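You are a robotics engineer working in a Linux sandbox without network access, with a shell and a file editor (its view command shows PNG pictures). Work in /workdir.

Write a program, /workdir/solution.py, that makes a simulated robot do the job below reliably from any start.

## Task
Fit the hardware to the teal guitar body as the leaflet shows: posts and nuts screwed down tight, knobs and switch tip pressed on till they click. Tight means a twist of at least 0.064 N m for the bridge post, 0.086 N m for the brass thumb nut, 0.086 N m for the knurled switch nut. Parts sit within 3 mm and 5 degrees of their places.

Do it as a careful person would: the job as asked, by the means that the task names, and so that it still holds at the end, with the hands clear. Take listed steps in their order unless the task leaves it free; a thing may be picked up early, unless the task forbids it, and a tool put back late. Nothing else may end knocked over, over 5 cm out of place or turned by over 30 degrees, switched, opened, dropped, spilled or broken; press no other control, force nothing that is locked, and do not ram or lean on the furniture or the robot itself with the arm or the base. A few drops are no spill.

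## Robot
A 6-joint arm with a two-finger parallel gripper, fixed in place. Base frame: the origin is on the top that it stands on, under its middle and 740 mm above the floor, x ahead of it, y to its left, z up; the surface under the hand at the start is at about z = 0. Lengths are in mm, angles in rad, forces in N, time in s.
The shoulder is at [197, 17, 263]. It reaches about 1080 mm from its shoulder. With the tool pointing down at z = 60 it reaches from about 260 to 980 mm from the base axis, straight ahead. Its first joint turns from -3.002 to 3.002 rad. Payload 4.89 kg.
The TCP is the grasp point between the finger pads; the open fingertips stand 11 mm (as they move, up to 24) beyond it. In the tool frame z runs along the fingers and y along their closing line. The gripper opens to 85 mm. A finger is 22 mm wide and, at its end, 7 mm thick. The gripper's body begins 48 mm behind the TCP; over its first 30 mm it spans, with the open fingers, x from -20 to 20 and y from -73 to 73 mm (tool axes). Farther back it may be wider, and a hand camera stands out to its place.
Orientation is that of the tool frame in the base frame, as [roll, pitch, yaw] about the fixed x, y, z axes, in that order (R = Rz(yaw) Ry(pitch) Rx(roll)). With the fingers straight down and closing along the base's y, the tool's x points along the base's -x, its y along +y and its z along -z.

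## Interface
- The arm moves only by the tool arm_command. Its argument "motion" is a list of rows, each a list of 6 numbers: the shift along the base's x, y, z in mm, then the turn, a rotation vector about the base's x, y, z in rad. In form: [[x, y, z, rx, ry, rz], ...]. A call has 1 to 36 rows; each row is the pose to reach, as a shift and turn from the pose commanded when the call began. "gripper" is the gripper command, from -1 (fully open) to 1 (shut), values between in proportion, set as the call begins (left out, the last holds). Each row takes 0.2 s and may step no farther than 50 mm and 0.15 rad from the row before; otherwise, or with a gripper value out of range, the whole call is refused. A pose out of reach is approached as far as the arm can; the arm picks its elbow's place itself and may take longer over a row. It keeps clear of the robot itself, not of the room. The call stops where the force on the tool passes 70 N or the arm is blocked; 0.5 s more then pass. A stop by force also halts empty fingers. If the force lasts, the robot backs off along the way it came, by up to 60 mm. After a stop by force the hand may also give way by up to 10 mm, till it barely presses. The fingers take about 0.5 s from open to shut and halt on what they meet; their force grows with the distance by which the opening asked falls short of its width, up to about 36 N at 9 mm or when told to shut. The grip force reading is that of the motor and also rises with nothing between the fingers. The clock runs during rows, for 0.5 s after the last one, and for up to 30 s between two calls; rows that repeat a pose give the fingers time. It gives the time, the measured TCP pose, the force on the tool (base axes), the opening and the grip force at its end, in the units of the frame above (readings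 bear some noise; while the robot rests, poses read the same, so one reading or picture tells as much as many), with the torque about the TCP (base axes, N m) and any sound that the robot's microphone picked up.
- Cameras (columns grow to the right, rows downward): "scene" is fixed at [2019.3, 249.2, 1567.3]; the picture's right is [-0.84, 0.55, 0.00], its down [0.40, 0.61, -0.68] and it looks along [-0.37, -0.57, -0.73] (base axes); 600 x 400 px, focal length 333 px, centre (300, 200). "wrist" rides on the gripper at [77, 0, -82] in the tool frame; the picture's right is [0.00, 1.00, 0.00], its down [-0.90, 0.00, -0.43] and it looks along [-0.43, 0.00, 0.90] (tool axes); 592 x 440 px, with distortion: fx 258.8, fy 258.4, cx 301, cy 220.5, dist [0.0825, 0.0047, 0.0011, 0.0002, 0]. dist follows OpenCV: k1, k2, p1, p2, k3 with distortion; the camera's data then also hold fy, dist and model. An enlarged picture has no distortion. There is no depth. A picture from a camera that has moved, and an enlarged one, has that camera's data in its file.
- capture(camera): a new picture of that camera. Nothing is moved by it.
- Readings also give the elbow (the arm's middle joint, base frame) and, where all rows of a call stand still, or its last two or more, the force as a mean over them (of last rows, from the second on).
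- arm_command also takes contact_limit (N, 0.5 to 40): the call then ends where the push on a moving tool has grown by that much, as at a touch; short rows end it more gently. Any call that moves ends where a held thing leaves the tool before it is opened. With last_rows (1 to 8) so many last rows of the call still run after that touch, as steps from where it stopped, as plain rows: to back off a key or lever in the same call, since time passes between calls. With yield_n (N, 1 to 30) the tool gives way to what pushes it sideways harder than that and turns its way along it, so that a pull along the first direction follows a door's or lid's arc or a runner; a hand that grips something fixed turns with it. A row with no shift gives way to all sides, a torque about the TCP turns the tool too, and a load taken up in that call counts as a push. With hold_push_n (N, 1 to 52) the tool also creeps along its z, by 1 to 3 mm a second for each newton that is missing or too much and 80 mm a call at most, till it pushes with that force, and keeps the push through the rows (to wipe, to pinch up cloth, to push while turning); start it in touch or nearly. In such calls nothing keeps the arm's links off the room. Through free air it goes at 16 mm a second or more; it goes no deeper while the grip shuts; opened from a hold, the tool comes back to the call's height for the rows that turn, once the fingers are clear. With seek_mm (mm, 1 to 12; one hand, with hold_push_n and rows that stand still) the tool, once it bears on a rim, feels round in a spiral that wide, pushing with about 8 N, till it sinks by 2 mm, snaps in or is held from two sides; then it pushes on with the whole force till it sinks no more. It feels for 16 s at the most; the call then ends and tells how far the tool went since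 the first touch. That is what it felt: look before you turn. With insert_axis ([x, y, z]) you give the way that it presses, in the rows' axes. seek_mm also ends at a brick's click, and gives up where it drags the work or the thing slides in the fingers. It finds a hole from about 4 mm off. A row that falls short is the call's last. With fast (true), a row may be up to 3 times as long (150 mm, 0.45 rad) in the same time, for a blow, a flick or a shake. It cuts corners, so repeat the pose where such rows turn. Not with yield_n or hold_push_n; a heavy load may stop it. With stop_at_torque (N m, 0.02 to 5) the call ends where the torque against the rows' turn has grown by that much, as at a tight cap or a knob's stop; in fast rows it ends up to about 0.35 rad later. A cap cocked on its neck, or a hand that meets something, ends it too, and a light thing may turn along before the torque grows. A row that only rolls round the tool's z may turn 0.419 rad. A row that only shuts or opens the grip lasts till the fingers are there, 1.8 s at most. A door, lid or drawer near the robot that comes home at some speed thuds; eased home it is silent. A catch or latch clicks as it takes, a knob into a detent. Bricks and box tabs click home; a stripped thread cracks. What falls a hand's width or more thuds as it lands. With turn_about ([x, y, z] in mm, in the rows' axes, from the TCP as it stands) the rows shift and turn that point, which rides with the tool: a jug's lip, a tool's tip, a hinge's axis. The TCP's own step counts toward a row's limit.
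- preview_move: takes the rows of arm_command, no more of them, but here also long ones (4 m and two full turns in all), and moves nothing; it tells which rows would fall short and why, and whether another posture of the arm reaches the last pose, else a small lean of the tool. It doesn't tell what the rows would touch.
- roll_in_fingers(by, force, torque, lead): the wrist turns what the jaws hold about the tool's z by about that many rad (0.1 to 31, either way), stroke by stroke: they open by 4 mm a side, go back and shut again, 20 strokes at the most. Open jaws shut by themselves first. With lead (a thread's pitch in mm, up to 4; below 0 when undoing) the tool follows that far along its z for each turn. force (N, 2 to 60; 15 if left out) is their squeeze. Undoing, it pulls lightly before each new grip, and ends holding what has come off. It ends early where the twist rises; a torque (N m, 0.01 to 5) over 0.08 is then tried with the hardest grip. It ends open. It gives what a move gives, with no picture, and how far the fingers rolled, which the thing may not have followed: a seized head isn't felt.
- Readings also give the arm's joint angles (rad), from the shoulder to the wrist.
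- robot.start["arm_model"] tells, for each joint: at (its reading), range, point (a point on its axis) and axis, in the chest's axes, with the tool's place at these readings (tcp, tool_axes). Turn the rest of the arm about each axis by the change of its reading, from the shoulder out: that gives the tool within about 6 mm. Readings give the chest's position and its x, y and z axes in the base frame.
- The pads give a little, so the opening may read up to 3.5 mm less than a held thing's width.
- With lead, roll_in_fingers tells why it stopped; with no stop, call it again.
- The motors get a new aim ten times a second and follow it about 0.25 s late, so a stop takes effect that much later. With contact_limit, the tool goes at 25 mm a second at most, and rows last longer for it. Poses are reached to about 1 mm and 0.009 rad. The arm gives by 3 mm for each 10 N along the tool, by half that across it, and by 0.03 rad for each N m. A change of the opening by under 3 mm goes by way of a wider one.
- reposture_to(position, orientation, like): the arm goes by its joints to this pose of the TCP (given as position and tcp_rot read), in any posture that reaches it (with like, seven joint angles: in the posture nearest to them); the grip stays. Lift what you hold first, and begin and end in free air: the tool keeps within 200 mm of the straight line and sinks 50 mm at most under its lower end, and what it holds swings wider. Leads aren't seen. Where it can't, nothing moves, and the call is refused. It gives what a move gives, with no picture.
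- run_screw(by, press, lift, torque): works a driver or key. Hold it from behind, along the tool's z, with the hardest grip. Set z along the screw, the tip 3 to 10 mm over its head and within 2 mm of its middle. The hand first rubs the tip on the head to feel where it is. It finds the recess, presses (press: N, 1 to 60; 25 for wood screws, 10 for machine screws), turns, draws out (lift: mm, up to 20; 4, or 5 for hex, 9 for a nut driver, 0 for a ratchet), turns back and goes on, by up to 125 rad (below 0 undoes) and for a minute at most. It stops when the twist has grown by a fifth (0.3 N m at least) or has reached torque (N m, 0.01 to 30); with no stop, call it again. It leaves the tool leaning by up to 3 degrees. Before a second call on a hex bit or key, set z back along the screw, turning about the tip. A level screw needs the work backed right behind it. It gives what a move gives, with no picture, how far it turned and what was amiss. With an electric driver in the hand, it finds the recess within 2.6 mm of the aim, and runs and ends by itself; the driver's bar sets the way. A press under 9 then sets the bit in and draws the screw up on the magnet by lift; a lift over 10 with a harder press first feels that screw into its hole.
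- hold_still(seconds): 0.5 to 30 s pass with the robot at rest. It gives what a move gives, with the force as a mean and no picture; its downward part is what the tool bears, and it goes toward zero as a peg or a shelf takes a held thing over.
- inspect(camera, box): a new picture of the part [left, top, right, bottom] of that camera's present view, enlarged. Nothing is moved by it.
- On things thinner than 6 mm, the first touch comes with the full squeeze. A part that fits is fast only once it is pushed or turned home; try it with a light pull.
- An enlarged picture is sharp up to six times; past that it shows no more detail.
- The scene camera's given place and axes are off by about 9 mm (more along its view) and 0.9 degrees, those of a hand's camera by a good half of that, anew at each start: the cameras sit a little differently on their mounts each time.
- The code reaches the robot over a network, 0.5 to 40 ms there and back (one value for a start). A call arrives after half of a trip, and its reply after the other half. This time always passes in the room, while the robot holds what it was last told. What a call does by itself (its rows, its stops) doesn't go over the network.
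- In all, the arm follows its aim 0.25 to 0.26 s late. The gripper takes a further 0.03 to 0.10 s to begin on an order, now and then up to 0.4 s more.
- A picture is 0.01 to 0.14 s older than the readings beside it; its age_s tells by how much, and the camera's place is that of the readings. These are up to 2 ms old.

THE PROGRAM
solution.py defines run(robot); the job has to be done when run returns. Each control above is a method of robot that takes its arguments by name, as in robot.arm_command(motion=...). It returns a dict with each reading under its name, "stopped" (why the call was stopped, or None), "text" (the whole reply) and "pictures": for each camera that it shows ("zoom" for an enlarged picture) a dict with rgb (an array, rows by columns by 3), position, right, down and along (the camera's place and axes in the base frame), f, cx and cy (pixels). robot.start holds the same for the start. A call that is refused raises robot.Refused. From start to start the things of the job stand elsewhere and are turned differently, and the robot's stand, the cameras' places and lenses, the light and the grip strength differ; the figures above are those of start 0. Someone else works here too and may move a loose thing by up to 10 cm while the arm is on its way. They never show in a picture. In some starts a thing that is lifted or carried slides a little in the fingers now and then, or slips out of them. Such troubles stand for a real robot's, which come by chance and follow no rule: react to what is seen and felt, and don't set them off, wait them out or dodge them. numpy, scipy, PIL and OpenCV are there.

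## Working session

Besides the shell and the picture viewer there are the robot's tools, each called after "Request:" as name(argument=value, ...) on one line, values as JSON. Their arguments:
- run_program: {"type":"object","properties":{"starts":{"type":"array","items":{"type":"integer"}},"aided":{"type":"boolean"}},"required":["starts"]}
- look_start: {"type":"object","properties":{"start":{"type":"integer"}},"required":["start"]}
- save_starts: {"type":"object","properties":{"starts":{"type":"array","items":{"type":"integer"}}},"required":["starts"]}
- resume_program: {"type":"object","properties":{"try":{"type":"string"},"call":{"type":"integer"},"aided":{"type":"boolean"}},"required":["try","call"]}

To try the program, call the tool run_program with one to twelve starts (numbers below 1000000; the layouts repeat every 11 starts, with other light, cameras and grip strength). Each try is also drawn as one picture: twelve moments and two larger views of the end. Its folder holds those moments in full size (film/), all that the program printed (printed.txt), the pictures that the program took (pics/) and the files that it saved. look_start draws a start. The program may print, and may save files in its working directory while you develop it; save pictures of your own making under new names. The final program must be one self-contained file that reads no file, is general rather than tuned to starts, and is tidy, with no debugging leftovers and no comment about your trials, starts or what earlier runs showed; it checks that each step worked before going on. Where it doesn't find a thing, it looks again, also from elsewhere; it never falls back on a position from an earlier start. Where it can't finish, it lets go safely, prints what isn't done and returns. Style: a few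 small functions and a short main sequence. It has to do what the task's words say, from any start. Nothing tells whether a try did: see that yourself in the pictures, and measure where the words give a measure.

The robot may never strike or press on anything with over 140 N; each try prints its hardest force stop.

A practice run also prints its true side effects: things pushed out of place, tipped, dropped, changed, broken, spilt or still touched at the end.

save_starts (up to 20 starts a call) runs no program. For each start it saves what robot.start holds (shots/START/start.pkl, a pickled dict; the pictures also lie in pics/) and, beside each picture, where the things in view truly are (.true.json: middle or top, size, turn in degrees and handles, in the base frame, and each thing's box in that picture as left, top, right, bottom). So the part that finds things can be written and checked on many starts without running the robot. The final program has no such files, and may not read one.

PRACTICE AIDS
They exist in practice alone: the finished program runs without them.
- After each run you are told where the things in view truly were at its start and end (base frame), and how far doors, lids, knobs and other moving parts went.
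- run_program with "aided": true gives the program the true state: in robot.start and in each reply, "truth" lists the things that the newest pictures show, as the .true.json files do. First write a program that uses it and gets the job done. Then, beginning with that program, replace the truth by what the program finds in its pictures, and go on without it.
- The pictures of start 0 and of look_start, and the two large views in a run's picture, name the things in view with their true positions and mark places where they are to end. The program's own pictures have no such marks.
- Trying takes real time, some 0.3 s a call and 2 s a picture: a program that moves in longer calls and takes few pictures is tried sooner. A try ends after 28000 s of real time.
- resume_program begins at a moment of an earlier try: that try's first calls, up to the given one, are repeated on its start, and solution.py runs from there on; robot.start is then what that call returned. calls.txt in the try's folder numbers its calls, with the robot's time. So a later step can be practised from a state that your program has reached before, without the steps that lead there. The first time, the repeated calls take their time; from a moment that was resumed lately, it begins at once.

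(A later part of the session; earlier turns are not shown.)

```bash
cd /workdir && cat src/d_body.py src/e_bench.py src/f_pick.py
```

```text
# ---------------------------------------------------------------- the body and the camera's mount

def find_body(arm):
    """The rough pose of the body, from high views all round the robot."""
    arm.lift(420 - arm.pose[2, 3], 40)
    near = sorted(np.radians([-50, 25]), key=lambda bearing: abs(bearing - arm.bearing(arm.pose[:3, 3])))
    for bearing in [*near, *np.radians([-15, -80, 65, 100])]:
        spot = np.r_[arm.axis + 500 * np.array([np.cos(bearing), np.sin(bearing)]), TOP]
        shot = arm.look(spot, 480, 2000)
        if shot is None:
            continue
        guesses = [Thing(BODY, frame((*spot[:2], 0), yaw)) for yaw in np.radians(np.arange(0, 360, 2))]
        for body in search(shot, guesses, 330, 4.0, 2):
            if body.merit > 0.42 and painted(shot, BODY, body.pose) > 0.7:
                return body.pose
    raise Trouble("the guitar body was not found")


def find_leaflet(arm, body):
    """The leaflet, which stands behind the body: the place at which its lower rim outshines what lies outside it."""
    shot = arm.look(carry(body, (40, 130, 0)), 500, 2000)
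    if shot is None:
        raise Trouble("the leaflet's place is out of reach")
    rim = LEAFLET.edges[LEAFLET.edges[:, 1] < 0][::3]
    shifts = np.array(list(product(range(-200, 280, 6), range(100, 400, 5), [0])))
    found = []
    for yaw in np.radians(np.arange(-44, 45, 2)):
        inside, outside = (shot.pixels(carry(body, carry(frame(yaw=yaw) @ LEAN, rim[:, :3] + by * rim[:, 3:6]) + shifts[:, None]))
                           for by in (-4, 5))
        contrast = ((shot.sample(inside) - shot.sample(outside)).min(axis=2) * shot.covers(inside)).mean(axis=1)
        found.append(Thing(LEAFLET, body @ frame(shifts[contrast.argmax()], yaw) @ LEAN, contrast.max() / shot.grey.mean()))
    return max(found, key=merit)


def sight_body(shot, guess, edges):
    """The pose at which the body shows in a picture, though the camera's place may be well off."""
    turns = np.radians(np.arange(-4, 4.1, 1))
    rough = [search(shot, [Thing(BODY, guess @ frame((0, 0, z), yaw)) for yaw in turns], 25, 1.2)[0] for z in range(-12, 13, 4)]
    pose, _ = fit(shot, BODY.edges, max(rough, key=merit).pose, range(6), 3.0, 10.0)
    return fit(shot, edges, pose, range(6), 2.0, 10.0)


def calibrate(arm, body):
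    """Find where the camera truly sits on the hand, from views of the body's marks at several turns and
    tilts of the hand. Returns the body's pose."""
    edges, views = np.vstack(list(MARKS.values())), []
    for turn, tilt in ((0, 0.2), (0, 0.8), (1.5, 0.7), (2.3, 0.0), (-1.5, 0.7), (-1.5, -0.15), (-2.9, 0.5), (0, -0.15)):
        shot = arm.look(carry(body, (15, -25, TOP)), 215, 270, turn, (tilt,))
        if shot is None:
            continue
        pose, share = sight_body(shot, body, edges)
        if share > 0.55:
            points = edges[shot.covers(shot.pixels(carry(pose, edges[:, :3]))), :3][::10]
            views.append((shot, arm.pose, points, shot.pixels(carry(pose, points))))
            body = frame(pose[:3, 3], yaw_of(pose)) if len(views) == 1 else body
    if len(views) < 5:
        raise Trouble("the body's marks were not seen from enough sides")

    def unpack(change):
        return arm.mount @ nudge(change[:6]), body @ frame(change[6:9], change[9])

    def misses(change):
        mount, pose = unpack(change)
        for shot, hand, _, _ in views:
            shot.pose = hand @ mount
        return np.concatenate([shot.pixels(carry(pose, points)) - seen for shot, _, points, seen in views]).ravel()

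    result = least_squares(misses, np.zeros(10), loss="soft_l1", x_scale="jac")
    if np.median(abs(result.fun)) > 1.0:
        raise Trouble("the views of the body do not agree")
    arm.mount, body = unpack(result.x)
    return body


# ---------------------------------------------------------------- what lies where

# Spots about the body at which loose things are looked for, and spots for what has gone astray.
SPOTS = [(-290, -70), (-260, 140), (380, 100), (400, -70), (-190, -20), (-160, 200), (490, 20), (-400, -40)]
FAR_SPOTS = list(product((-30, 150, -210, 330, -390, 510), (-110, 90)))


def recognise(shot, kind, middle, reach):
    """The things of a kind that may stand in their usual way within `reach` of a point."""
    guess = lying(kind, (*middle[:2], kind.rest))
    guesses = [guess] if kind.round else [guess.turned(yaw) for yaw in np.radians(np.arange(0, 180, 4))]
    for rough in search(shot, guesses, reach, 0.8 if kind.round else 1.7, 6):
        if rough.merit > 0.3 and rough.shows_in(shot):
            pose, share = fit(shot, kind.edges, rough.pose, kind.free, 2.5)
            if share > 0.6 and rough.merit + share > 1.25 and painted(shot, kind, pose) > 0.5:
                yield Thing(kind, pose, rough.merit + share)


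class Bench:
    """The body, what is fitted to it, and the loose things as they were last seen."""

    def __init__(self, arm, body, kinds):
        self.arm, self.body = arm, body
        self.loose = Counter(kinds + [POST_HOLDER, SWITCH_HOLDER])
        self.things, self.tried, self.grips = [], [], []
        self.fitted, self.marks = list(PEGS), np.vstack(list(MARKS.values()))      # in the body's frame

    def fixtures(self):
        return [Thing(BODY, self.body)] + [Thing(thing.kind, self.body @ thing.pose) for thing in self.fitted]

    def all(self, kind):
        return [thing for thing in self.things if thing.kind is kind]

    def has_place(self, thing):
        """Whether a thing can stand there beside those already known: on its holder, or else free on the table."""
        if any(old.kind is thing.kind and norm(old.middle - thing.middle) < 6 for old in self.tried):
            return False
        under = [other for other in self.things + [Thing(BODY, self.body)] if thing.overlaps(other)]
        return len(self.all(thing.kind)) < self.loose[thing.kind] and under == self.all(HOLDER_OF.get(thing.kind))

    def survey(self):
        """Look round the body till all loose things are well seen."""
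        seen, self.things = [], []
        for spot in SPOTS:
            wanted = [kind for kind, count in self.loose.items() if sum(thing.merit > 1.5 for thing in self.all(kind)) < count]
            point = carry(self.body, (*spot, 10))
            shot = self.arm.look(point, 330, 390) if wanted else None
            if shot:
                seen += [thing for kind in wanted for thing in recognise(shot, kind, point, 220)]
                self.things = []
                for thing in sorted(seen, key=lambda thing: (thing.kind in HOLDER_OF, -thing.merit)):
                    self.things += [thing] * self.has_place(thing)
        print('survey',[(t.kind.name,t.pose[:3,3].round(1).tolist(),round(t.merit,2)) for t in self.things])  # dev
        print('  missing',[k.name for k,c in self.loose.items() if len(self.all(k))<c])  # dev

    def hunt(self, kind, point):
        return None

    def find(self, kind, near=None):
        """Take a loose part of a kind off the list: the one near a point, where it was lost, else any."""
        thing = None if near is None else self.hunt(kind, near)
        if not thing and (near is not None or not self.all(kind)):
            self.survey()
        thing = thing or max(self.all(kind), key=merit, default=None)
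        for point in [holder.middle for holder in self.all(HOLDER_OF.get(kind))] + [carry(self.body, (*spot, 0)) for spot in FAR_SPOTS]:
            thing = thing or self.hunt(kind, point)
        if not thing:
            raise Trouble("it was not found")
        self.things = [other for other in self.things if other is not thing]
        self.tried.append(thing)
        return thing

    def crowding(self, points):
        """A cost for how near the points come to other things; high where they touch one."""
        points = points + (0, 0, 1)
        gaps = [other.gaps(points).min() for other in self.things + self.fixtures() + [self.arm.leaflet]] + [points[:, 2].min()]
        return sum(2 * max(0, 5 - gap) + 30 * (gap < 0.3) for gap in gaps)

    def lowered(self, way, hull):
        """A way at the least heights at which a hull, in the hand's frame, passes over everything."""
        steps, fixtures, needs = [self.arm.aim] + self.arm.path(way[1:], 22), self.fixtures(), []
        for pose in steps:
            points = carry(pose, hull)
            floor = np.max([np.where(thing.beside(points) < 12, max(thing.top, 30), 30) for thing in fixtures], axis=0)
            needs.append(pose[2, 3] + (floor + 8 - points[:, 2]).max())
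        heights = [*maximum_filter1d(needs, 3), needs[-1]]
        return [raised(pose, height - pose[2, 3]) for pose, height in zip(steps + steps[-1:], heights)]

    def sight(self, shot):
        """Note the body's pose as it shows in a close picture. Returns whether it showed."""
        body, share = best(fit(shot, self.marks, self.body, FLAT, window) for window in (1.5, 5))
        seen = share > (0.3 if abs(carry(body, OUTLINE @ np.eye(2, 3)) - carry(self.body, OUTLINE @ np.eye(2, 3))).max() < 3 else 0.45)
        d=inv(self.body)@body; print('  body',shot.idx,d[:2,3],round(np.degrees(yaw_of(d)),2),round(share,2),body[:2,3],round(np.degrees(yaw_of(body)),2))  # dev
        if seen:
            self.body = body
        return seen

    def relocate(self):
        """Find the body anew."""
        rough = find_body(self.arm)
        shot = self.arm.look(carry(rough, (30, -25, TOP)), 230, 300, tilts=(0.4, 0.2, 0.6))
        pose, share = fit(shot, self.marks, raised(rough, self.body[2, 3]), FLAT, 5.0, 10.0) if shot else (rough, 0)
        print('  relocate',pose[:3,3],np.degrees(yaw_of(pose)),share)  # dev
        if share < 0.45:
            raise Trouble("the body's marks were not seen")
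        self.body = pose

    def mount(self, thing):
        """Note a part, in the body's frame, as fitted: its edges replace the marks that it hides."""
        edges, turn = thing.kind.edges[thing.kind.edges[:, 6] == RIM], thing.pose[:3, :3]
        edges = np.c_[carry(thing.pose, edges[:, :3]), edges[:, 3:6] @ turn.T, edges[:, 6]]
        self.marks = np.vstack([self.marks[thing.gaps(self.marks[:, :3]) > 2], edges])
        self.fitted.append(thing)
        self.loose[thing.kind] -= 1
# ---------------------------------------------------------------- picking up

SLACK = 7.0     # how much wider than a part the fingers open
HOVER = 60.0    # distance from which a part is measured
STOOP = -0.37   # the tilt of the hand at which it takes a toppled part
# Tilts of the hand, and how far from the pads' lowest end it holds a part at each.
CORNER = {0: 11, 0.2: 5, 0.4: 3.2, 0.6: 2.2, 0.75: 0, 0.95: -2}


def upright_grips(kind, tilts):
    """Poses of the hand in the frame of an upright part, each with a cost."""
    turns = np.radians(np.arange(0, 360, 15 if kind.round else 180))
    offsets, heights = (0,) if kind.round else (0, -10, 10, -20, 20), {kind.grip, max(kind.grip, -0.4)}
    for turn, tilt, offset, height in product(turns, tilts, offsets, heights):
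        corner = frame(yaw=turn) @ frame((offset + CORNER[tilt], 0, height), 0, tilt)
        yield abs(offset) / 8 + 3 * (height - kind.grip), corner @ frame((-11, 0, finger_reach(kind.size[1])))


def toppled_grips(thing):
    """Poses of the hand in the frame of a toppled part. The hand leans toward the part's top, so that it can
    turn it upright, and holds it as far from the pads' lowest corner as the floor allows."""
    radius, bottom, top = thing.kind.drums[0]
    on_its_head = thing.pose[2, 2] < -0.9
    spot = carry(thing.pose, (0, 0, bottom + 1.5 if thing.pose[2, 2] < -0.2 else top - 1.5))
    floor = carry(thing.pose, thing.kind.outline[:, :3])[:, 2].min()
    depth = 1.3 + radius / 5
    across = min(17, (spot[2] - floor - 0.6 - depth * np.cos(STOOP)) / np.sin(-STOOP))
    for turn in np.radians(np.arange(0, 360, 30)) if on_its_head else [0]:
        hand = frame(spot, yaw_of(thing.pose) + turn, STOOP) @ frame((11 - across, 0, finger_reach(2 * radius) - depth))
        yield 0, inv(thing.pose) @ hand


def awkwardness(arm, bench, pose):
    """Low where the hand is upright and the camera, or the wrist of a tilted hand, is on the knobs' side of
    the body, away from the leaflet. Infinite where the arm has no room, or the wrist is too near or too far."""
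    if not 215 < norm(carry(pose, (0, 0, 242))[:2] - arm.axis) < 920 or arm.clearance(pose) < 0:
        return np.inf
    tilt = tilt_of(pose)
    away = yaw_of(bench.body) + (np.pi / 2 if tilt < 0.15 else -np.pi / 2)
    return 12 * abs(tilt) + abs(wrap(yaw_of(pose) - away))


def approach(arm, bench, thing, tilts):
    """Bring the open hand near a thing, for the easiest grip that has room and was not tried before.
    Returns the hand's pose in the thing's frame at that grip."""
    hull, options = hand_hull(thing.kind.size[1] + SLACK), []
    for cost, hold in upright_grips(thing.kind, tilts) if thing.upright else toppled_grips(thing):
        goal = thing.pose @ hold
        cost += awkwardness(arm, bench, goal)
        if np.isfinite(cost):
            tried = sum(norm(change_of(inv(old) @ goal) / (8, 8, 8, 0.4, 0.4, 0.4)) < 1 for old in bench.grips)
            options.append((cost + 4 * tried + bench.crowding(carry(goal, hull)), hold))
    arm.grip(thing.kind.size[1] + SLACK)
    for cost, hold in sorted(options, key=lambda option: option[0]):
        goal = thing.pose @ hold
        if arm.travel(goal @ frame((0, 0, HOVER)), goal):
            print('  grip',round(cost,1),'of',round(min(o[0] for o in options),1),'yaw',round(np.degrees(yaw_of(goal))),'tilt',round(tilt_of(goal),2),hold[:3,3],'clear',round(arm.clearance(goal)))  # dev
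            bench.grips.append(goal)
            return hold
    raise Trouble("there is no way to grip it")


def measure(arm, guess, reach):
    """The pose of a part that lies near the guess, from a close picture."""
    shot = arm.shoot(guess.middle, 1.35 * max(guess.kind.size) + 2.5 * reach + 5)
    thing = locate(shot, guess, reach)
    print('  measure',shot.idx,thing.middle-guess.middle,round(np.degrees(wrap(yaw_of(thing.pose)-yaw_of(guess.pose))),2),round(thing.merit,2))  # dev
    if thing.merit < 0.95:
        raise Trouble("it is not where it was expected")
    return thing.pose


def take(arm, bench, thing, tilts=tuple(CORNER)):
    """Close the fingers on a thing. Returns its pose in the hand."""
    kind = thing.kind
    hold = approach(arm, bench, thing, tilts)
    thing.pose = measure(arm, thing, 12)
    goal = thing.pose @ hold
    arm.settle(goal @ frame((0, 0, 20)), 2)
    if all(arm.sink(goal, 8, step) > 2 for step in (4, 1)):
        raise Trouble("the fingers met something on their way down")
    arm.creep(goal, 0.9)
    measure(arm, thing, 2)
    arm.grip(0)
    print('  width',arm.width,arm.push,arm.pose[:3,3]-goal[:3,3])  # dev
    if not -4 < arm.width - kind.size[1] < 1.5:
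        raise Trouble("the fingers did not close on it")
    arm.load, arm.clicked = kind.size[1], False
    return inv(arm.pose) @ measure(arm, Thing(kind, arm.pose @ frame((0, 0, 0)) @ squared(inv(arm.pose) @ thing.pose)), 3)


def squared(held):
    """A part's pose in the hand once the pads have turned it square to them."""
    side = held[:3, 1] * np.sign(held[1, 1])
    return held
```

```bash
cd /workdir && cat src/g_place.py; cat hook.py build.py dv.sh lg.py
```

```text
# ---------------------------------------------------------------- fitting

TWIST = 0.15    # N m to which posts and nuts are tightened


@dataclass(eq=False)
class Seat:
    kind: Kind
    at: tuple           # in the body's frame
    entry: float        # height of the part's underside when it meets its mate
    rests: float        # when it has gone as far as it goes freely
    home: float         # and in the end
    lead: float = 0.0   # pitch of its thread
    clicks: bool = False


SEATS = [
    *(Seat(POST, at, 44, 37, 32, lead=1.25) for at in BUSHINGS),
    Seat(TAILPIECE, (-46, 0), 64, 46, 46),
    *(Seat(THUMB_NUT, at, 64, 63.5, 58, lead=1.0) for at in STUDS),
    Seat(JACK_CUP, JACK, TOP, 22, 22),
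    Seat(BRIDGE, (0, 0), 62, 50, 50),
    Seat(DISC, SWITCH, 52, TOP, TOP),
    Seat(SWITCH_NUT, SWITCH, 52, 50, 44, lead=1.0),
    *(Seat(kind, at, TOP, 32, 32) for kind, at in zip((SILVER_PICKUP, SLIM_PICKUP, BLACK_PICKUP), CAVITIES)),
    *(Seat(kind, at, 54, TOP, TOP) for kind, at in zip((WIDE_RING, SLIM_RING, WIDE_RING), CAVITIES)),
    Seat(TIP, SWITCH, 68.7, 62, 59, clicks=True),
    *(Seat(KNOB, at, 56.2, 48, 45, clicks=True) for at in POTS),
]


def plan_turn(arm, bench, seat, held):
    """The yaw on the body that the part is to have: the easiest for a round one, else the nearest to its own."""
    def hand(turn):
        return bench.body @ frame((*seat.at, seat.home), turn) @ inv(held)

    if seat.kind.round:
        turns = sorted(np.radians(np.arange(0, 360, 15)), key=lambda turn: awkwardness(arm, bench, hand(turn)))
    else:
        turns = sorted((np.pi / 2, -np.pi / 2), key=lambda turn: abs(wrap(yaw_of(hand(turn)) - yaw_of(arm.pose))))
    for turn in turns:
        if arm.reaches(arm.route(raised(hand(turn), HOVER)) + [hand(turn)]):
            return turn
    raise Trouble("its seat is out of reach")


def in_hand(arm, kind, held):
    """The part's pose in the hand, where it may have slid."""
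    if arm.width < kind.size[1] - 4:
        raise Trouble("it slipped out of the fingers")
    pose = arm.pose @ held
    shot = arm.shoot(carry(pose, (0, 0, kind.face)), 1.35 * kind.size[0] + 15)
    seen, share = fit(shot, kind.edges, pose, kind.free, 1.0)
    print('  in hand',held[:3,3],change_of(inv(pose)@seen),round(share,2),arm.width)  # dev
    if share > 0.6 and norm(seen[:3, 3] - pose[:3, 3]) < 0.3:
        return inv(arm.pose) @ seen
    for free in ((X,Y,Z), (X,Y,Z,PITCH)):  # dev
        p,s=fit(shot,kind.edges,pose,free,3); print('  SLID',change_of(inv(pose)@p),round(s,2))  # dev
    guesses = [pose @ frame((x, 0, z), 0, tilt) for x, z, tilt in product((-4, 0, 4), (-6, -3, 0), (-0.15, 0, 0.15))]
    seen, share = max((fit(shot, kind.edges, guess, (X, Z, PITCH), 2.5) for guess in guesses), key=lambda found: found[1])
    print('  SLID best',change_of(inv(pose)@seen),round(share,2))  # dev
    if share < 0.5:
        raise Trouble("it has turned in the fingers")
    return inv(arm.pose) @ seen


def sight_seat(arm, bench, seat, held):
    """Note the body's pose as it shows from beside the seat, past the held part. Returns whether it showed."""
    shot = arm.shoot(carry(bench.body, (*seat.at, TOP)), 200)
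    shot.hide(carry(arm.pose @ held, seat.kind.hull))
    body, share = max((fit(shot, bench.marks, bench.body, FLAT, window) for window in (1.5, 5)), key=lambda found: found[1])
    d=inv(bench.body@frame((*seat.at,0)))@body@frame((*seat.at,0)); print('  body',shot.idx,d[:2,3],round(np.degrees(yaw_of(d)),2),round(share,2),body[:2,3],round(np.degrees(yaw_of(body)),2))  # dev
    if share > 0.45:
        bench.body = body
    return share > 0.45


def insert(arm, bench, seat, held):
    """Bring the held part to its seat and let it down onto its mate. Returns the seat's pose."""
    kind, summit = seat.kind, 68.7 if seat.at == SWITCH else seat.entry
    lowest = max(seat.rests - 1.5, TOP + 1 - kind.grip + (2 if kind is DISC else 0)) if kind in (DISC, JACK_CUP) else seat.rests - 1.5

    def tell(tag):  # dev
        p=inv(target)@arm.pose@held; print('  ',tag,p[:3,3],round(np.degrees(yaw_of(p)),2),arm.force,arm.reply['wrist_torque'],arm.width,(arm.stopped or '')[:40])  # dev
    for _ in range(3):
        turn = plan_turn(arm, bench, seat, held)
        view = bench.body @ frame((*seat.at, summit + 40), turn) @ frame((20 + 25 * tilt_of(arm.pose), 0, 0)) @ inv(held)
        arm.move(*arm.route(view))
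        held = in_hand(arm, kind, held)
        if not sight_seat(arm, bench, seat, held):
            bench.relocate()
            continue
        target = bench.body @ frame((*seat.at, 0), turn)
        hand = target @ inv(held)
        arm.move(raised(hand, summit + 10))
        arm.settle(raised(hand, seat.entry + 2), 3)
        tell('above')  # dev
        short = arm.sink(raised(hand, lowest), 10, 1.2)
        tell('sunk')  # dev
        if short > 3.5:
            print('  STUCK')  # dev
            arm.shoot(carry(arm.pose@held,(0,0,0)),1.35*kind.size[0]+15)  # dev
            arm.feel(12)
            tell('felt')  # dev
            short = arm.pose[2, 3] - raised(hand, lowest)[2, 3]
        if short < 3.5:
            break
        arm.lift(summit + 10 - (arm.pose @ held)[2, 3], 3)
    else:
        raise Trouble("it did not go onto its mate")
    if seat.clicks:
        for force in (15,25):
            arm.sink(raised(hand, seat.home - force/3), force, 0.7)
            tell('pressed')  # dev
            if 'click' in arm.text: break
    return target


def screw_down(arm, bench, seat):
    """Turn a part that sits on its thread till it is tight."""
    kind = seat.kind
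    if tilt_of(arm.pose) > 0.05:
        arm.grip(kind.size[1] + SLACK)
        arm.lift(40)
        turn = plan_turn(arm, bench, seat, inv(grip_pose(kind)))
        take(arm, Thing(kind, bench.body @ frame((*seat.at, seat.rests), turn)), grip_pose(kind))
    for _ in range(6):
        arm.note(arm.robot.roll_in_fingers(by=20, force=20, torque=TWIST, lead=seat.lead))
        print('  rolled',arm.reply['fingers rolled'],(inv(bench.body@frame((*seat.at,0)))@arm.pose)[:3,3]-grip_pose(kind)[:3,3],arm.stopped)  # dev
        if arm.stopped and "twist" in arm.stopped:
            return
    raise Trouble("it did not get tight")


def check(arm, bench, seat, target):
    """Look whether the part is home. Returns its pose in the body's frame."""
    home = raised(target, seat.home)
    arm.lift(45, 12)
    arm.shoot(carry(home,(0,0,0)),170)  # dev
    pose = measure(arm, seat.kind, home, 4)
    if norm(pose[:3, 3] - home[:3, 3]) > 2.2 or abs(yaw_of(inv(home) @ pose)) > 0.05:
        raise Trouble("it is not home")
    return frame((*seat.at, seat.home)) if seat.kind.round else inv(bench.body) @ pose


def install(arm, bench, seat):
    kind = seat.kind
    thing = bench.find(kind)
    held = take(arm, thing, plan_grip(arm, bench, thing))
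    bench.things.remove(thing)
    try:
        arm.lift(30)
        target = insert(arm, bench, seat, held)
    except Trouble as trouble:
        print('  TROUBLE while holding:',trouble,arm.width,arm.pose[:3,3])  # dev
        arm.shoot(carry(arm.pose@held,(0,0,0)),1.35*kind.size[0]+35)  # dev
        arm.shoot(carry(arm.pose,(0,0,-100)),2000)  # dev
        arm.grip(0)
        if arm.width > kind.size[1] - 4:
            put_back(arm, thing, held)
        raise
    if seat.lead:
        screw_down(arm, bench, seat)
    else:
        arm.grip(kind.size[1] + SLACK)
    bench.mount(Thing(kind, check(arm, bench, seat, target)))


def run(robot):
    arm = Arm(robot)
    body = find_body(arm)
    arm.leaflet = find_leaflet(arm, body)
    print('leaflet',(inv(body)@arm.leaflet.pose@inv(LEAN))[:2,3],round(np.degrees(yaw_of(inv(body)@arm.leaflet.pose@inv(LEAN)))),arm.leaflet.merit)  # dev
    bench = Bench(arm, calibrate(arm, body), [seat.kind for seat in SEATS])
    print('body',bench.body[:3,3],np.degrees(yaw_of(bench.body)))  # dev
    _leaflet(arm,bench)  # dev
    for seat in SEATS:
        if not _wanted(seat): continue  # dev
        for _ in range(2):
            print(seat.kind.name, seat.at, arm.reply['clock'])  # dev
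            try:
                install(arm, bench, seat)
                break
            except Trouble as trouble:
                print("TROUBLE", trouble)
                arm.shoot(carry(arm.pose,(0,0,-30)),150)  # dev
                arm.grip(max(arm.width, seat.kind.size[1]) + SLACK)
                arm.lift(max(20, CRUISE - arm.pose[2, 3]))
                arm.shoot(carry(arm.pose,(0,0,-100)),250)  # dev
                bench.things = []
    arm.look(carry(bench.body,(40,-20,TOP)),330,420,1.5)  # dev


# ======== development hooks
import pickle as _pk, time as _tm
np.set_printoptions(precision=2,suppress=True,linewidth=200)
_LOG=[]
_shoot=Arm.shoot
def _shoot2(self,point,span):
    rob=self.robot
    class W:
        def inspect(s,**k):
            s.r=rob.inspect(**k); return s.r
    self.robot=w=W()
    try: shot=_shoot(self,point,span)
    finally: self.robot=rob
    p=dict(w.r['pictures']['zoom']); p['rgb']=cv2.imencode('.png',p['rgb'])[1]
    import sys
    f=sys._getframe(1); tag=f.f_code.co_name+'<'+f.f_back.f_code.co_name
    _LOG.append(dict(pic=p,hand=self.pose.copy(),mount=self.mount.copy(),point=np.array(point),span=span,truth=w.r.get('truth'),tag=tag,clock=self.reply['clock'],width=self.width))
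    shot.idx=len(_LOG)-1
    return shot
Arm.shoot=_shoot2
_run=run
def run(robot):
    try: _run(robot)
    finally:
        _pk.dump(_LOG,open('log.pkl','wb')); print('\n'*1+'.'*3000)
_STD={'clock','position','tcp_rot','ft_force','mean force','wrist_torque','grip_width','grip_force','joint angles','elbow','chest position','chest axes',"joints allow a turn about the tool's z of",'fingers rolled','strokes','stopped','stops so far'}
_note=Arm.note
def _note2(self,reply):
    _note(self,reply)
    if reply.get('clock',0)>0:
        for l in reply['text'].splitlines():
            if l.split(':')[0] not in _STD and 'force on the tool changed' not in l: print('   >>',reply['clock'],l[:150])
Arm.note=_note2
_CMD=[]
_command=Arm.command
def _command2(self,poses,**o):
    aim=self.aim.copy()
    try: _command(self,poses,**o)
    finally: _CMD.append(dict(aim=aim,goal=poses[-1].copy(),pose=self.pose.copy(),stopped=self.stopped,opt=o,clock=self.reply['clock'],width=self.width,force=np.array(self.reply['ft_force']),joints=self.reply['joint angles'],elbow=self.reply['elbow']))
Arm.command=_command2
_run2=run
def run(robot):
    try: _run2(robot)
    finally: _pk.dump(_CMD,open('cmd.pkl','wb'))
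def _leaflet(arm,bench):
    if arm.look(carry(bench.body,(40,0,0)),400,2000,-2.0,(0.3,0.1)) is None: arm.look(carry(bench.body,(40,0,0)),400,2000)
    for p in ((-100,-70,0),(100,-70,0),(-100,70,0),(100,70,0)): arm.shoot(carry(arm.leaflet.pose,p),260)
_install=install
def install(*a):
    try: return _install(*a)
    except Trouble: raise
    except Exception:
        import traceback; print(traceback.format_exc()); raise Trouble('EXCEPTION')
import sys,glob,re
src=''.join(open(f).read().rstrip('\n')+'\n\n\n' for f in sorted(glob.glob('/workdir/src/*.py'))).rstrip('\n')+'\n'
if sys.argv[1]=='final':
    src=''.join(l for l in src.splitlines(True) if not l.rstrip().endswith('# dev'))
else:
    only=sys.argv[2] if len(sys.argv)>2 else 'range(20)'
    src+='\n\n'+open('/workdir/hook.py').read()+f'\ndef _wanted(seat): return [s is seat for s in SEATS].index(True) in {only}\n'
open('/workdir/solution.py','w').write(src)
python /workdir/build.py dev && python - <<F
s=open('/workdir/solution.py').read()
i=s.index('# ======== development hooks')
open('/workdir/solution.py','w').write(s[:i]+open('/workdir/$1').read()+'\n'+s[i:])
F
import pickle,cv2,numpy as np,glob,sys
def build():
    src=''.join(open(f).read() for f in sorted(glob.glob('/workdir/src/*.py')))
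    import types
    m=types.ModuleType('sol'); sys.modules['sol']=m
    exec(compile(src,'sol','exec'),m.__dict__); return m
def load(d):
    L=pickle.load(open(f'/workdir/runs/{d}/log.pkl','rb'))
    for e in L:
        if 'pic' in e: e['pic']['rgb']=cv2.imdecode(e['pic']['rgb'],1)
    return L
def grid(ims,cols,f='v/a.png',scale=1):
    ims=[cv2.resize(i,None,fx=scale,fy=scale,interpolation=cv2.INTER_AREA) for i in ims]
    h=max(i.shape[0] for i in ims);w=max(i.shape[1] for i in ims)
    ims=[cv2.copyMakeBorder(i,0,h-i.shape[0],0,w-i.shape[1],0) for i in ims]
    while len(ims)%cols: ims.append(ims[0]*0)
    cv2.imwrite('/workdir/'+f,np.vstack([np.hstack(ims[i:i+cols]) for i in range(0,len(ims),cols)])[...,::-1])
np.set_printoptions(precision=2,suppress=True,linewidth=200)
def shot_of(e):
    from sol import Shot,finger_hulls,carry
    p=dict(e['pic'])
    if p['rgb'].ndim!=3: p['rgb']=cv2.imdecode(p['rgb'],1)
    s=Shot(p,e['hand']@e['mount']); s.raw=p['rgb']
    for pts in finger_hulls(e['width']): s.hide(carry(e['hand'],pts))
    return s
def overlay(s,edges,pose,txt='',col=(255,0,255)):
    from sol import showing,carry
    im=s.raw.copy(); pts,_=showing(edges,pose,s)
    for u,v in s.pixels(carry(pose,pts)): cv2.circle(im,(int(round(u*8)),int(round(v*8))),10,col,-1,cv2.LINE_AA,3)
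    cv2.putText(im,txt,(5,25),0,0.8,(255,255,0),2); return im
```

```bash
cd /workdir && ls src_v021 && cat src_v021/f_pick.py 2>/dev/null | head -150; cat ih.py; cat e31.py | head -60
```

```text
a_shapes.py
b_vision.py
c_arm.py
d_body.py
e_bench.py
f_pick.py
g_place.py
# ---------------------------------------------------------------- picking up

SLACK = 7.0     # how much wider than a part the fingers open
HOVER = 60.0    # height from which a part is measured
CORNER = {0: 11, 0.2: 5, 0.4: 3.2, 0.6: 2.2, 0.75: 0}   # tilts of the hand, and how far from the pads' lowest end it holds


def grip_pose(kind, turn=0.0, tilt=0, offset=0.0):
    """The hand's pose in a part's frame."""
    return (frame(yaw=turn) @ frame((offset + CORNER[tilt], 0, kind.grip), 0, tilt)
            @ frame((-11, 0, finger_reach(kind.size[1]))))


def awkwardness(arm, bench, pose):
    """Low where the camera, or the wrist of a tilted hand, is on the knobs' side of the body, away from
    the leaflet. Infinite where the wrist is too near the leaflet or the robot, or too far from the robot."""
    if not 225 < norm(carry(pose, (0, 0, 242))[:2] - arm.axis) < 900 or arm.clearance(pose) < 0:
        return np.inf
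    tilt = tilt_of(pose)
    away = yaw_of(bench.body) + (np.pi / 2 if tilt < 0.15 else -np.pi / 2)
    return 12 * tilt + abs(wrap(yaw_of(pose) - away))


def plan_grip(arm, bench, thing):
    """The easiest grip on a thing that the arm reaches and that has room for the fingers."""
    kind, options = thing.kind, []
    turns = np.radians(np.arange(0, 360, 15 if kind.round else 180))
    for turn, tilt, offset in product(turns, CORNER, (0,) if kind.round else (0, -10, 10, -20, 20)):
        hold = grip_pose(kind, turn, tilt, offset)
        cost = awkwardness(arm, bench, thing.pose @ hold) + abs(offset) / 8
        if np.isfinite(cost):
            room = bench.room(thing, carry(thing.pose @ hold, np.vstack(hand_hull(kind.size[1] + SLACK))))
            options.append((cost + 2 * max(0, 5 - room) + 30 * (room < 1), hold))
    for n,(cost, hold) in enumerate(sorted(options, key=lambda option: option[0])):
        goal = thing.pose @ hold
        if arm.reaches(arm.route(raised(goal, HOVER)) + [goal]):
            print('  grip',n,round(cost,1),'yaw',round(np.degrees(yaw_of(goal))),'tilt',round(tilt_of(goal),2),hold[:3,3],'clear',round(arm.clearance(goal)))  # dev
            return hold
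    raise Trouble("there is no way to grip it")


def measure(arm, kind, guess, reach):
    """The pose of a part that lies near the guess, from a close picture."""
    shot = arm.shoot(carry(guess, (0, 0, kind.face)), 1.35 * kind.size[0] + 2.5 * reach + 5)
    yaws = [0] if kind.round else np.radians(np.arange(-10, 11, 2))
    rough, _ = search(shot, kind, guess, reach, yaws, 0.3 if kind.round else 0.7)[0]
    pose, share = fit(shot, kind.edges, rough, kind.free)
    d=inv(guess)@pose; print('  measure',shot.idx,d[:3,3],round(np.degrees(yaw_of(d)),2),round(share,2))  # dev
    if share < 0.5:
        raise Trouble("it is not where it was expected")
    return pose


def take(arm, thing, hold):
    """Close the fingers on a thing. Returns its pose in the hand."""
    kind = thing.kind
    arm.grip(kind.size[1] + SLACK)
    arm.move(*arm.route(raised(thing.pose @ hold, HOVER)))
    thing.pose = measure(arm, kind, thing.pose, 12)
    goal = thing.pose @ hold
    arm.settle(raised(goal, kind.size[2] - kind.grip + 5), 2)
    if arm.sink(goal, 8, 4) > 2.5:
        raise Trouble("the fingers met something on their way down")
    arm.creep(goal, 0.9)
    measure(arm, kind, thing.pose, 2)
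    arm.grip(0)
    print('  width',arm.width,arm.force,arm.pose[:3,3]-goal[:3,3])  # dev
    if not -4 < arm.width - kind.size[1] < 1.5:
        raise Trouble("the fingers did not close on it")
    return inv(arm.pose) @ measure(arm, kind, frame(thing.pose[:3, 3], yaw_of(arm.pose)), 3)


def put_back(arm, thing, held):
    """Set a held thing down where it was taken."""
    goal = frame(thing.pose[:3, 3], yaw_of(arm.pose @ held) if thing.kind.round else yaw_of(thing.pose)) @ inv(held)
    arm.move(*arm.route(raised(goal, 30)))
    arm.sink(goal, 6, 2)
from lg import *
S=build()
from sol import *
import re,collections
KINDS={k.name:k for k in vars(S).values() if isinstance(k,Kind)}
pairs=[]
for s in range(110,121):
    L=load(f'021_start{s}'); part=None; last=None
    for l in open(f'runs/021_start{s}/printed.txt'):
        m=re.match(r'([a-z ]+) \(.*\) ([\d.]+)$',l.rstrip())
        if m: part=KINDS[m[1]]; first=True
        m=re.match(r'\s+measure (\d+)',l)
        if m: last=int(m[1])
        m=re.match(r'\s+in hand \[(.*?)\] \[(.*?)\] (\S+)',l)
        if m and first:
            first=False
            at=np.array(m[1].split(),float); d=np.array(m[2].split(),float)
            a,b=L[last],L[last+1]
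            assert b['tag'].startswith('in_hand'),b['tag']
            pose=frame(carry(a['hand'],at),yaw_of(a['hand'])); held=inv(a['hand'])@pose
            for e in (a,b): e['truth']=None
            pairs.append((s,last,part.name,a,b,held,norm(d[:2])>0.3 or float(m[3])<0.6))
pickle.dump(pairs,open('pairs.pkl','wb'))
R=collections.defaultdict(list)
for s,i,n,a,b,held,slid in pairs:
    k=KINDS[n]; out=[]
    for e in (a,b):
        sh=shot_of(e); p=e['hand']@held
        q,share=fit(sh,k.edges,p,(X,Y,Z) if k.round else (X,Y,Z,YAW),1.0,10.)
        out.append(np.r_[change_of(inv(p)@q)[[0,2]],share])
    if not slid: R[n].append(np.r_[out[0][:2],out[1][:2],out[1][:2]-out[0][:2]])
for n,r in R.items():
    r=np.array(r); print(f'{n:20s}',len(r),'ref',r[:,:2].mean(0),r[:,:2].std(0),'now',r[:,2:4].mean(0),r[:,2:4].std(0),'diff',r[:,4:].mean(0),r[:,4:].std(0),abs(r[:,4]).max().round(2))
def run(robot):
    import re
    arm=Arm(robot)
    arm.grip(16)
    for pose in (frame((330,-60,60),0.0,1.1),frame((330,60,120),0.5,0.9),frame((330,-200,160),-0.4,0.9)):
        print(arm.travel(pose)); arm.shoot(carry(arm.pose,(-20,0,-50)),3000)
    print(arm.travel(frame((300,-7,150),0,0.6)))
    def ok(poses):
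        steps=arm.path(poses,12)
        t=robot.preview_move(motion=arm.rows(steps[-36:]))['text']
        return 'short' not in t
    for at in ((163,-7),(169,-38),(176,-25)):
      for tilt in (0.6,0.75,0.95):
        CORNER[0.95]=-2
        out=[]
        for yaw in (-45,-20,0,20,45):
            g=frame((*at,12))@grip_pose(TIP,np.radians(yaw),tilt)
            r=''
            for up in (0,8,14,26,60):
                h=raised(g,up); r+='Y' if ok([h@frame((0,0,80)),h]) else '.'
                if r[-1]=='.': break
            out.append(r.ljust(5))
        print(at,tilt,out)
```

```bash
cd /workdir && ls runs | tail -30; ls runs/021_start110; sed -n 1,140p runs/021_start110/printed.txt | cut -c1-220
```

```text
012_start3
012_start4
012_start5
012_start6
012_start7
012_start8
012_start9
013_start0
014_start0
015_start0
016_start0
017_start0
018_start0
019_start0
020_start0
020_start4
021_start110
021_start111
021_start112
021_start113
021_start114
021_start115
021_start116
021_start117
021_start118
021_start119
021_start120
022_start120
023_start120
024_start120
calls.txt
cmd.pkl
film
film.png
log.pkl
pics
printed.txt
solution.py
leaflet [-26. 200.] -16 0.45205343
body [ 310.15 -480.04   -0.15] 90.00736958250154
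bridge post (0, 37) 55.6
survey [('control knob', [429.0, -865.6, 0.0], 1.95), ('control knob', [232.7, -768.6, 0.0], 1.94), ('control knob', [303.8, -680.9, 0.0], 1.92), ('switch disc', [190.3, -116.2, 20.0], 1.92), ('control knob', [231.2, -82
  missing []
  grip 0 0.0 yaw 180 tilt -0.0 [ 0.    0.   37.22] clear 28
  measure 16 [-0.11  0.05  0.  ] -0.0 0.69
  measure 17 [-0.09 -0.07  0.  ] -0.0 0.82
  width 17.5 [-0.13  0.03  0.25] [0.29 0.26 0.08]
  measure 18 [ 0.18 -0.39  0.  ] -0.0 0.85
  in hand [  0.47  -0.08 -37.3 ] [ 0.   -0.02  0.   -0.   -0.   -0.  ] 0.87 17.5
  body 20 [ 0.26 -0.02] -0.01 0.84 [ 310.17 -479.79] 89.99
   above [ 0.3  -0.42 45.85] 0.12 [-0.02 -0.14 -0.22] [0.01, -0.04, 0.02] 17.5 
   sunk [ 0.12 -0.52 37.15] -0.39 [-1.1 -1.5  0.1] [-0.02, 0.01, 0.03] 17.5 stopped in row 8: the force on the tool 
  rolled 19.722 [ 0.68 -0.03 33.13] None
  rolled 5.445 [ 0.38  0.07 31.73] the twist at the wrist rose to the torque asked for
  measure 22 [ 0.42 -0.4   0.  ] 0.0 0.72
bridge post (0, -37) 261.7
  grip 0 0.0 yaw 180 tilt -0.0 [ 0.    0.   37.22] clear 12
  measure 23 [0.14 0.23 0.  ] -0.0 0.77
  measure 24 [0.04 0.17 0.  ] -0.0 0.8
  width 17.6 [0.03 0.3  0.03] [ 0.54 -0.01  0.18]
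  measure 25 [ 0.66 -0.16  0.  ] -0.0 0.87
   >> 276.6 stopped in row 7: the held thing left the tool; the commanded pose is now the measured one
  TROUBLE while holding: a move ended early (stopped in row 7: the held thing left the tool; the commanded pose is now the measured one) 0.1 [ 146.6 -725.9   71.1]
TROUBLE a move ended early (stopped in row 7: the held thing left the tool; the commanded pose is now the measured one)
bridge post (0, -37) 282.3
survey [('control knob', [429.3, -865.5, 0.0], 1.96), ('control knob', [303.4, -681.0, 0.0], 1.94), ('control knob', [232.3, -768.7, 0.0], 1.94), ('switch disc', [189.7, -116.3, 20.0], 1.91), ('control knob', [230.8, -82
  missing []
  grip 0 0.0 yaw 180 tilt -0.0 [ 0.    0.   37.22] clear 12
  measure 34 [0.38 0.11 0.  ] -0.0 0.76
  measure 35 [ 0.16 -0.09  0.  ] -0.0 0.82
  width 17.9 [ 0.19 -0.07  0.44] [ 0.25 -0.15 -0.22]
  measure 36 [-0.1 -0.1  0. ] -0.0 0.81
  in hand [  0.08  -0.04 -37.  ] [ 0.03 -0.    0.    0.    0.   -0.  ] 0.88 17.9
  body 38 [0.55 0.46] -0.07 0.85 [ 309.72 -479.19] 89.92
   above [-0.63  0.57 46.35] -0.04 [-0.03 -0.2  -0.27] [0.01, -0.01, 0.0] 17.9 
   sunk [-0.2   0.04 37.15] 0.48 [-0.4 -0.3  0.9] [0.04, 0.03, -0.02] 17.9 stopped in row 10: the force on the tool
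  rolled 19.548 [ 0.24  0.22 33.53] None
  rolled 5.445 [ 0.04 -0.18 31.83] the twist at the wrist rose to the torque asked for
  measure 40 [-0.05 -0.23  0.  ] 0.0 0.89
tailpiece (-46, 0) 480.5
  grip 0 0.3 yaw 161 tilt -0.0 [ 0.    0.   26.69] clear 192
  measure 41 [-0.18 -0.18  0.  ] -0.08 0.98
  measure 42 [0.17 0.02 0.  ] -0.0 0.83
  width 18.7 [ 0.1  -0.2  -0.05] [-0.46 -0.59 -0.49]
  measure 43 [0.14 0.7  0.  ] -0.06 0.8
  in hand [ -0.21  -0.13 -26.2 ] [-0.04 -0.03 -0.   -0.    0.   -0.  ] 0.86 18.7
  body 45 [ 0.39 -0.12] 0.07 0.83 [ 309.78 -478.8 ] 89.99
   above [-0.26 -0.36 66.15] -0.09 [-0.31  0.03 -0.75] [-0.01, 0.0, 0.0] 18.7 
   sunk [-0.74 -0.36 46.15] -0.09 [-0.11  1.5   5.44] [0.05, 0.08, -0.05] 18.7 
  measure 47 [-0.63 -0.3   0.  ] -0.07 0.87
brass thumb nut (-46, 41) 513.4
  grip 0 0.0 yaw 180 tilt -0.0 [ 0.    0.   26.26] clear 43
  measure 48 [0.7  0.16 0.  ] -0.0 0.8
  measure 49 [-0.46 -0.24  0.  ] -0.0 0.89
  width 15.6 [-0.18 -0.16  0.  ] [-0.68  0.45  0.14]
  measure 50 [ 0.85 -0.65  0.  ] -0.0 0.87
  in hand [  0.18  -0.11 -26.4 ] [-0.13 -0.01  0.    0.   -0.    0.  ] 0.92 15.6
  body 52 [0.13 0.05] -0.07 0.9 [ 309.79 -478.72] 89.92
   above [-0.04  0.27 65.55] 0.08 [-0.01  0.36 -0.15] [-0.01, -0.02, 0.02] 15.6 
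   sunk [ 0.31  0.04 64.05] 0.08 [-1.56  4.81  6.17] [0.13, 0.06, 0.01] 15.6 
  rolled 19.722 [ 0.46  0.52 61.58] None
  rolled 18.378 [-0.14  0.22 57.98] the twist at the wrist rose to the torque asked for
  measure 54 [-0.04  0.05  0.  ] -0.0 0.71
brass thumb nut (-46, -41) 681.5
  grip 0 0.0 yaw 180 tilt -0.0 [ 0.    0.   26.26] clear 66
  measure 55 [0.49 0.18 0.  ] -0.0 0.81
  measure 56 [0.1  0.07 0.  ] -0.0 0.91
  width 15.6 [ 0.11  0.11 -0.03] [-0.28  0.07 -0.36]
  measure 57 [-0.07 -0.27  0.  ] 0.0 0.87
  in hand [ -0.4   -0.11 -25.9 ] [ 0. -0. -0. -0.  0. -0.] 0.92 15.6
  body 59 [ 0.06 -0.11] 0.02 0.89 [ 309.88 -478.67] 89.94
   above [ 0.71 -0.07 66.44] 0.06 [-0.07 -0.07 -0.16] [0.01, 0.0, -0.01] 15.6 
   sunk [ 0.31 -0.07 64.44] 0.06 [ 1.1 -0.2 -1. ] [-0.01, -0.02, -0.01] 15.6 stopped in row 4: the force on the tool 
  rolled 19.548 [-0.08  0.43 60.38] None
  rolled 18.378 [ 0.22 -0.27 57.08] the twist at the wrist rose to the torque asked for
  measure 61 [ 0.1  -0.07  0.  ] 0.0 0.61
jack cup (-114, -52) 847.2
  grip 5 4.5 yaw 120 tilt 0.2 [ 0.54 -0.93 40.88] clear 226
  measure 62 [ 0.47 -0.27  0.  ] -0.0 0.91
  measure 63 [-0.03 -0.13  0.  ] -0.0 0.86
  width 28.9 [0.07 0.04 0.07] [-0.11 -0.42 -0.08]
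  measure 64 [-0.11  0.2   0.  ] 0.0 0.82
   >> 869.1 stopped in row 8: the held thing left the tool; the commanded pose is now the measured one
  TROUBLE while holding: a move ended early (stopped in row 8: the held thing left the tool; the commanded pose is now the measured one) 0.2 [ 451.5 -781.5  151.3]
TROUBLE a move ended early (stopped in row 8: the held thing left the tool; the commanded pose is now the measured one)
jack cup (-114, -52) 873.8
survey [('control knob', [429.3, -865.2, 0.0], 1.96), ('control knob', [232.4, -768.6, 0.0], 1.93), ('control knob', [303.5, -680.9, 0.0], 1.93), ('control knob', [230.9, -821.6, 0.0], 1.91), ('switch disc', [189.9, -115
  missing ['jack cup']
TROUBLE it was not found
saddle bridge (0, 0) 1060.2
survey [('control knob', [429.3, -865.6, 0.0], 1.96), ('control knob', [303.7, -681.1, 0.0], 1.94), ('switch disc', [190.2, -116.2, 20.0], 1.92), ('control knob', [231.1, -821.9, 0.0], 1.9), ('control knob', [232.6, -768
  missing ['jack cup']
  grip 0 0.1 yaw -172 tilt -0.0 [ 0.   0.  26.3] clear 192
  measure 88 [-0.32  0.24  0.  ] -0.14 0.81
  measure 89 [0.47 0.16 0.  ] 0.06 0.88
  width 12.8 [ 0.11 -0.16  0.24] [ 0.39 -0.6   0.1 ]
  measure 90 [-0.3   0.55  0.  ] 0.03 0.9
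  in hand [  0.    -0.11 -26.4 ] [-0.02 -0.09  0.    0.    0.   -0.  ] 0.81 12.8
  body 92 [-0.23 -0.08] 0.03 0.9 [ 309.96 -478.91] 89.97
   above [ 0.37 -0.41 64.05] -0.06 [-0.18  0.05 -0.52] [0.04, 0.01, 0.0] 12.8 
   sunk [ 0.34  0.28 49.95] -0.06 [-0.61  1.34  5.28] [0.08, -0.02, -0.01] 12.8 
  measure 94 [0.56 0.11 0.  ] -0.05 0.7
switch disc (186, 80) 1152.6
  grip 10 7.5 yaw -15 tilt 0.6 [ 6.08 -1.63 19.46] clear 106
  measure 95 [-0.12  0.14  0.  ] -0.0 0.8
  measure 96 [-0.05 -0.    0.  ] -0.0 0.89
  width 32.2 [-0.27 -0.11  0.33] [-0.01  0.42  0.54]
  measure 97 [-0.18  0.25  0.  ] 0.0 0.88
  in hand [  6.13  -0.18 -20.07] [-0.12 -0.09  0.    0.    0.    0.  ] 0.94 32.2
  body 99 [-0.29  0.07] -0.04 0.69 [ 309.75 -479.25] 89.93
   above [-0.02  0.17 54.43] -0.07 [0.09 0.31 0.03] [-0.04, 0.0, 0.01] 32.2 
   sunk [-0.22  0.84 50.97] -0.02 [0.24 0.07 0.12] [-0.01, -0.02, 0.01] 32.2 
  measure 101 [0.23 0.23 0.  ] -0.0 0.99
switch nut (186, 80) 1185.1
  grip 7 7.2 yaw 0 tilt 0.6 [ 6.76  0.   26.85] clear 149
  measure 102 [0.  0.3 0. ] -0.0 0.71
  measure 103 [ 0.19 -0.21  0.  ] -0.0 0.98
  width 20.2 [ 0.03 -0.06  0.2 ] [-0.2  -0.22  0.15]
  measure 104 [ 0.2  -0.42  0.  ] 0.0 0.8
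  in hand [  9.97  -0.17 -25.89] [ 0.    0.07 -0.   -0.   -0.   -0.  ] 1.0 20.2
  body 106 [ 0.42 -0.13] -0.03 0.91 [ 309.8  -478.87] 89.9
   above [ 0.44 -0.25 54.04] -0.01 [ 0.39  0.18 -0.02] [0.02, 0.03, 0.02] 20.2 
   sunk [ 0.08  0.1  50.98] 0.07 [2.26 0.15 9.58] [0.0, 0.01, 0.0] 20.2 stopped in row 7: the force on the tool 
  measure 107 [ 0.21 -0.46  0.  ] 0.0 0.78
  measure 108 [ 0.32 -0.04  0.  ] 0.0 0.94
  width 19.8 [-0.01 -1.73  0.49] [-0.01 -0.02  0.89]
  measure 109 [ 0.27 -0.15  0.  ] -0.0 0.91
  rolled 19.722 [ 0.93  0.02 46.89] None
  rolled 17.68 [ 1.03 -0.38 43.99] the twist at the wrist rose to the torque asked for
  measure 111 [0.28 0.59 0.  ] 0.0 0.6
silver pickup (50, 0) 1376.0
  grip 0 0.1 yaw 177 tilt -0.0 [ 0.   0.  34.3] clear 227
  measure 112 [ 0.06 -0.48  0.  ] -0.06 0.74
  measure 113 [0.21 0.1  0.  ] 0.03 0.72
  width 38.0 [-0.09  0.25  0.59] [-0.39 -0.12 -0.3 ]
  measure 114 [ 0.44 -0.13  0.  ] 0.1 0.77
  in hand [ -0.02  -0.07 -34.  ] [-0.04 -0.01  0.   -0.    0.   -0.  ] 0.75 38.0
  body 116 [ 0.81 -0.43] -0.05 0.87 [ 310.19 -478.06] 89.86
```

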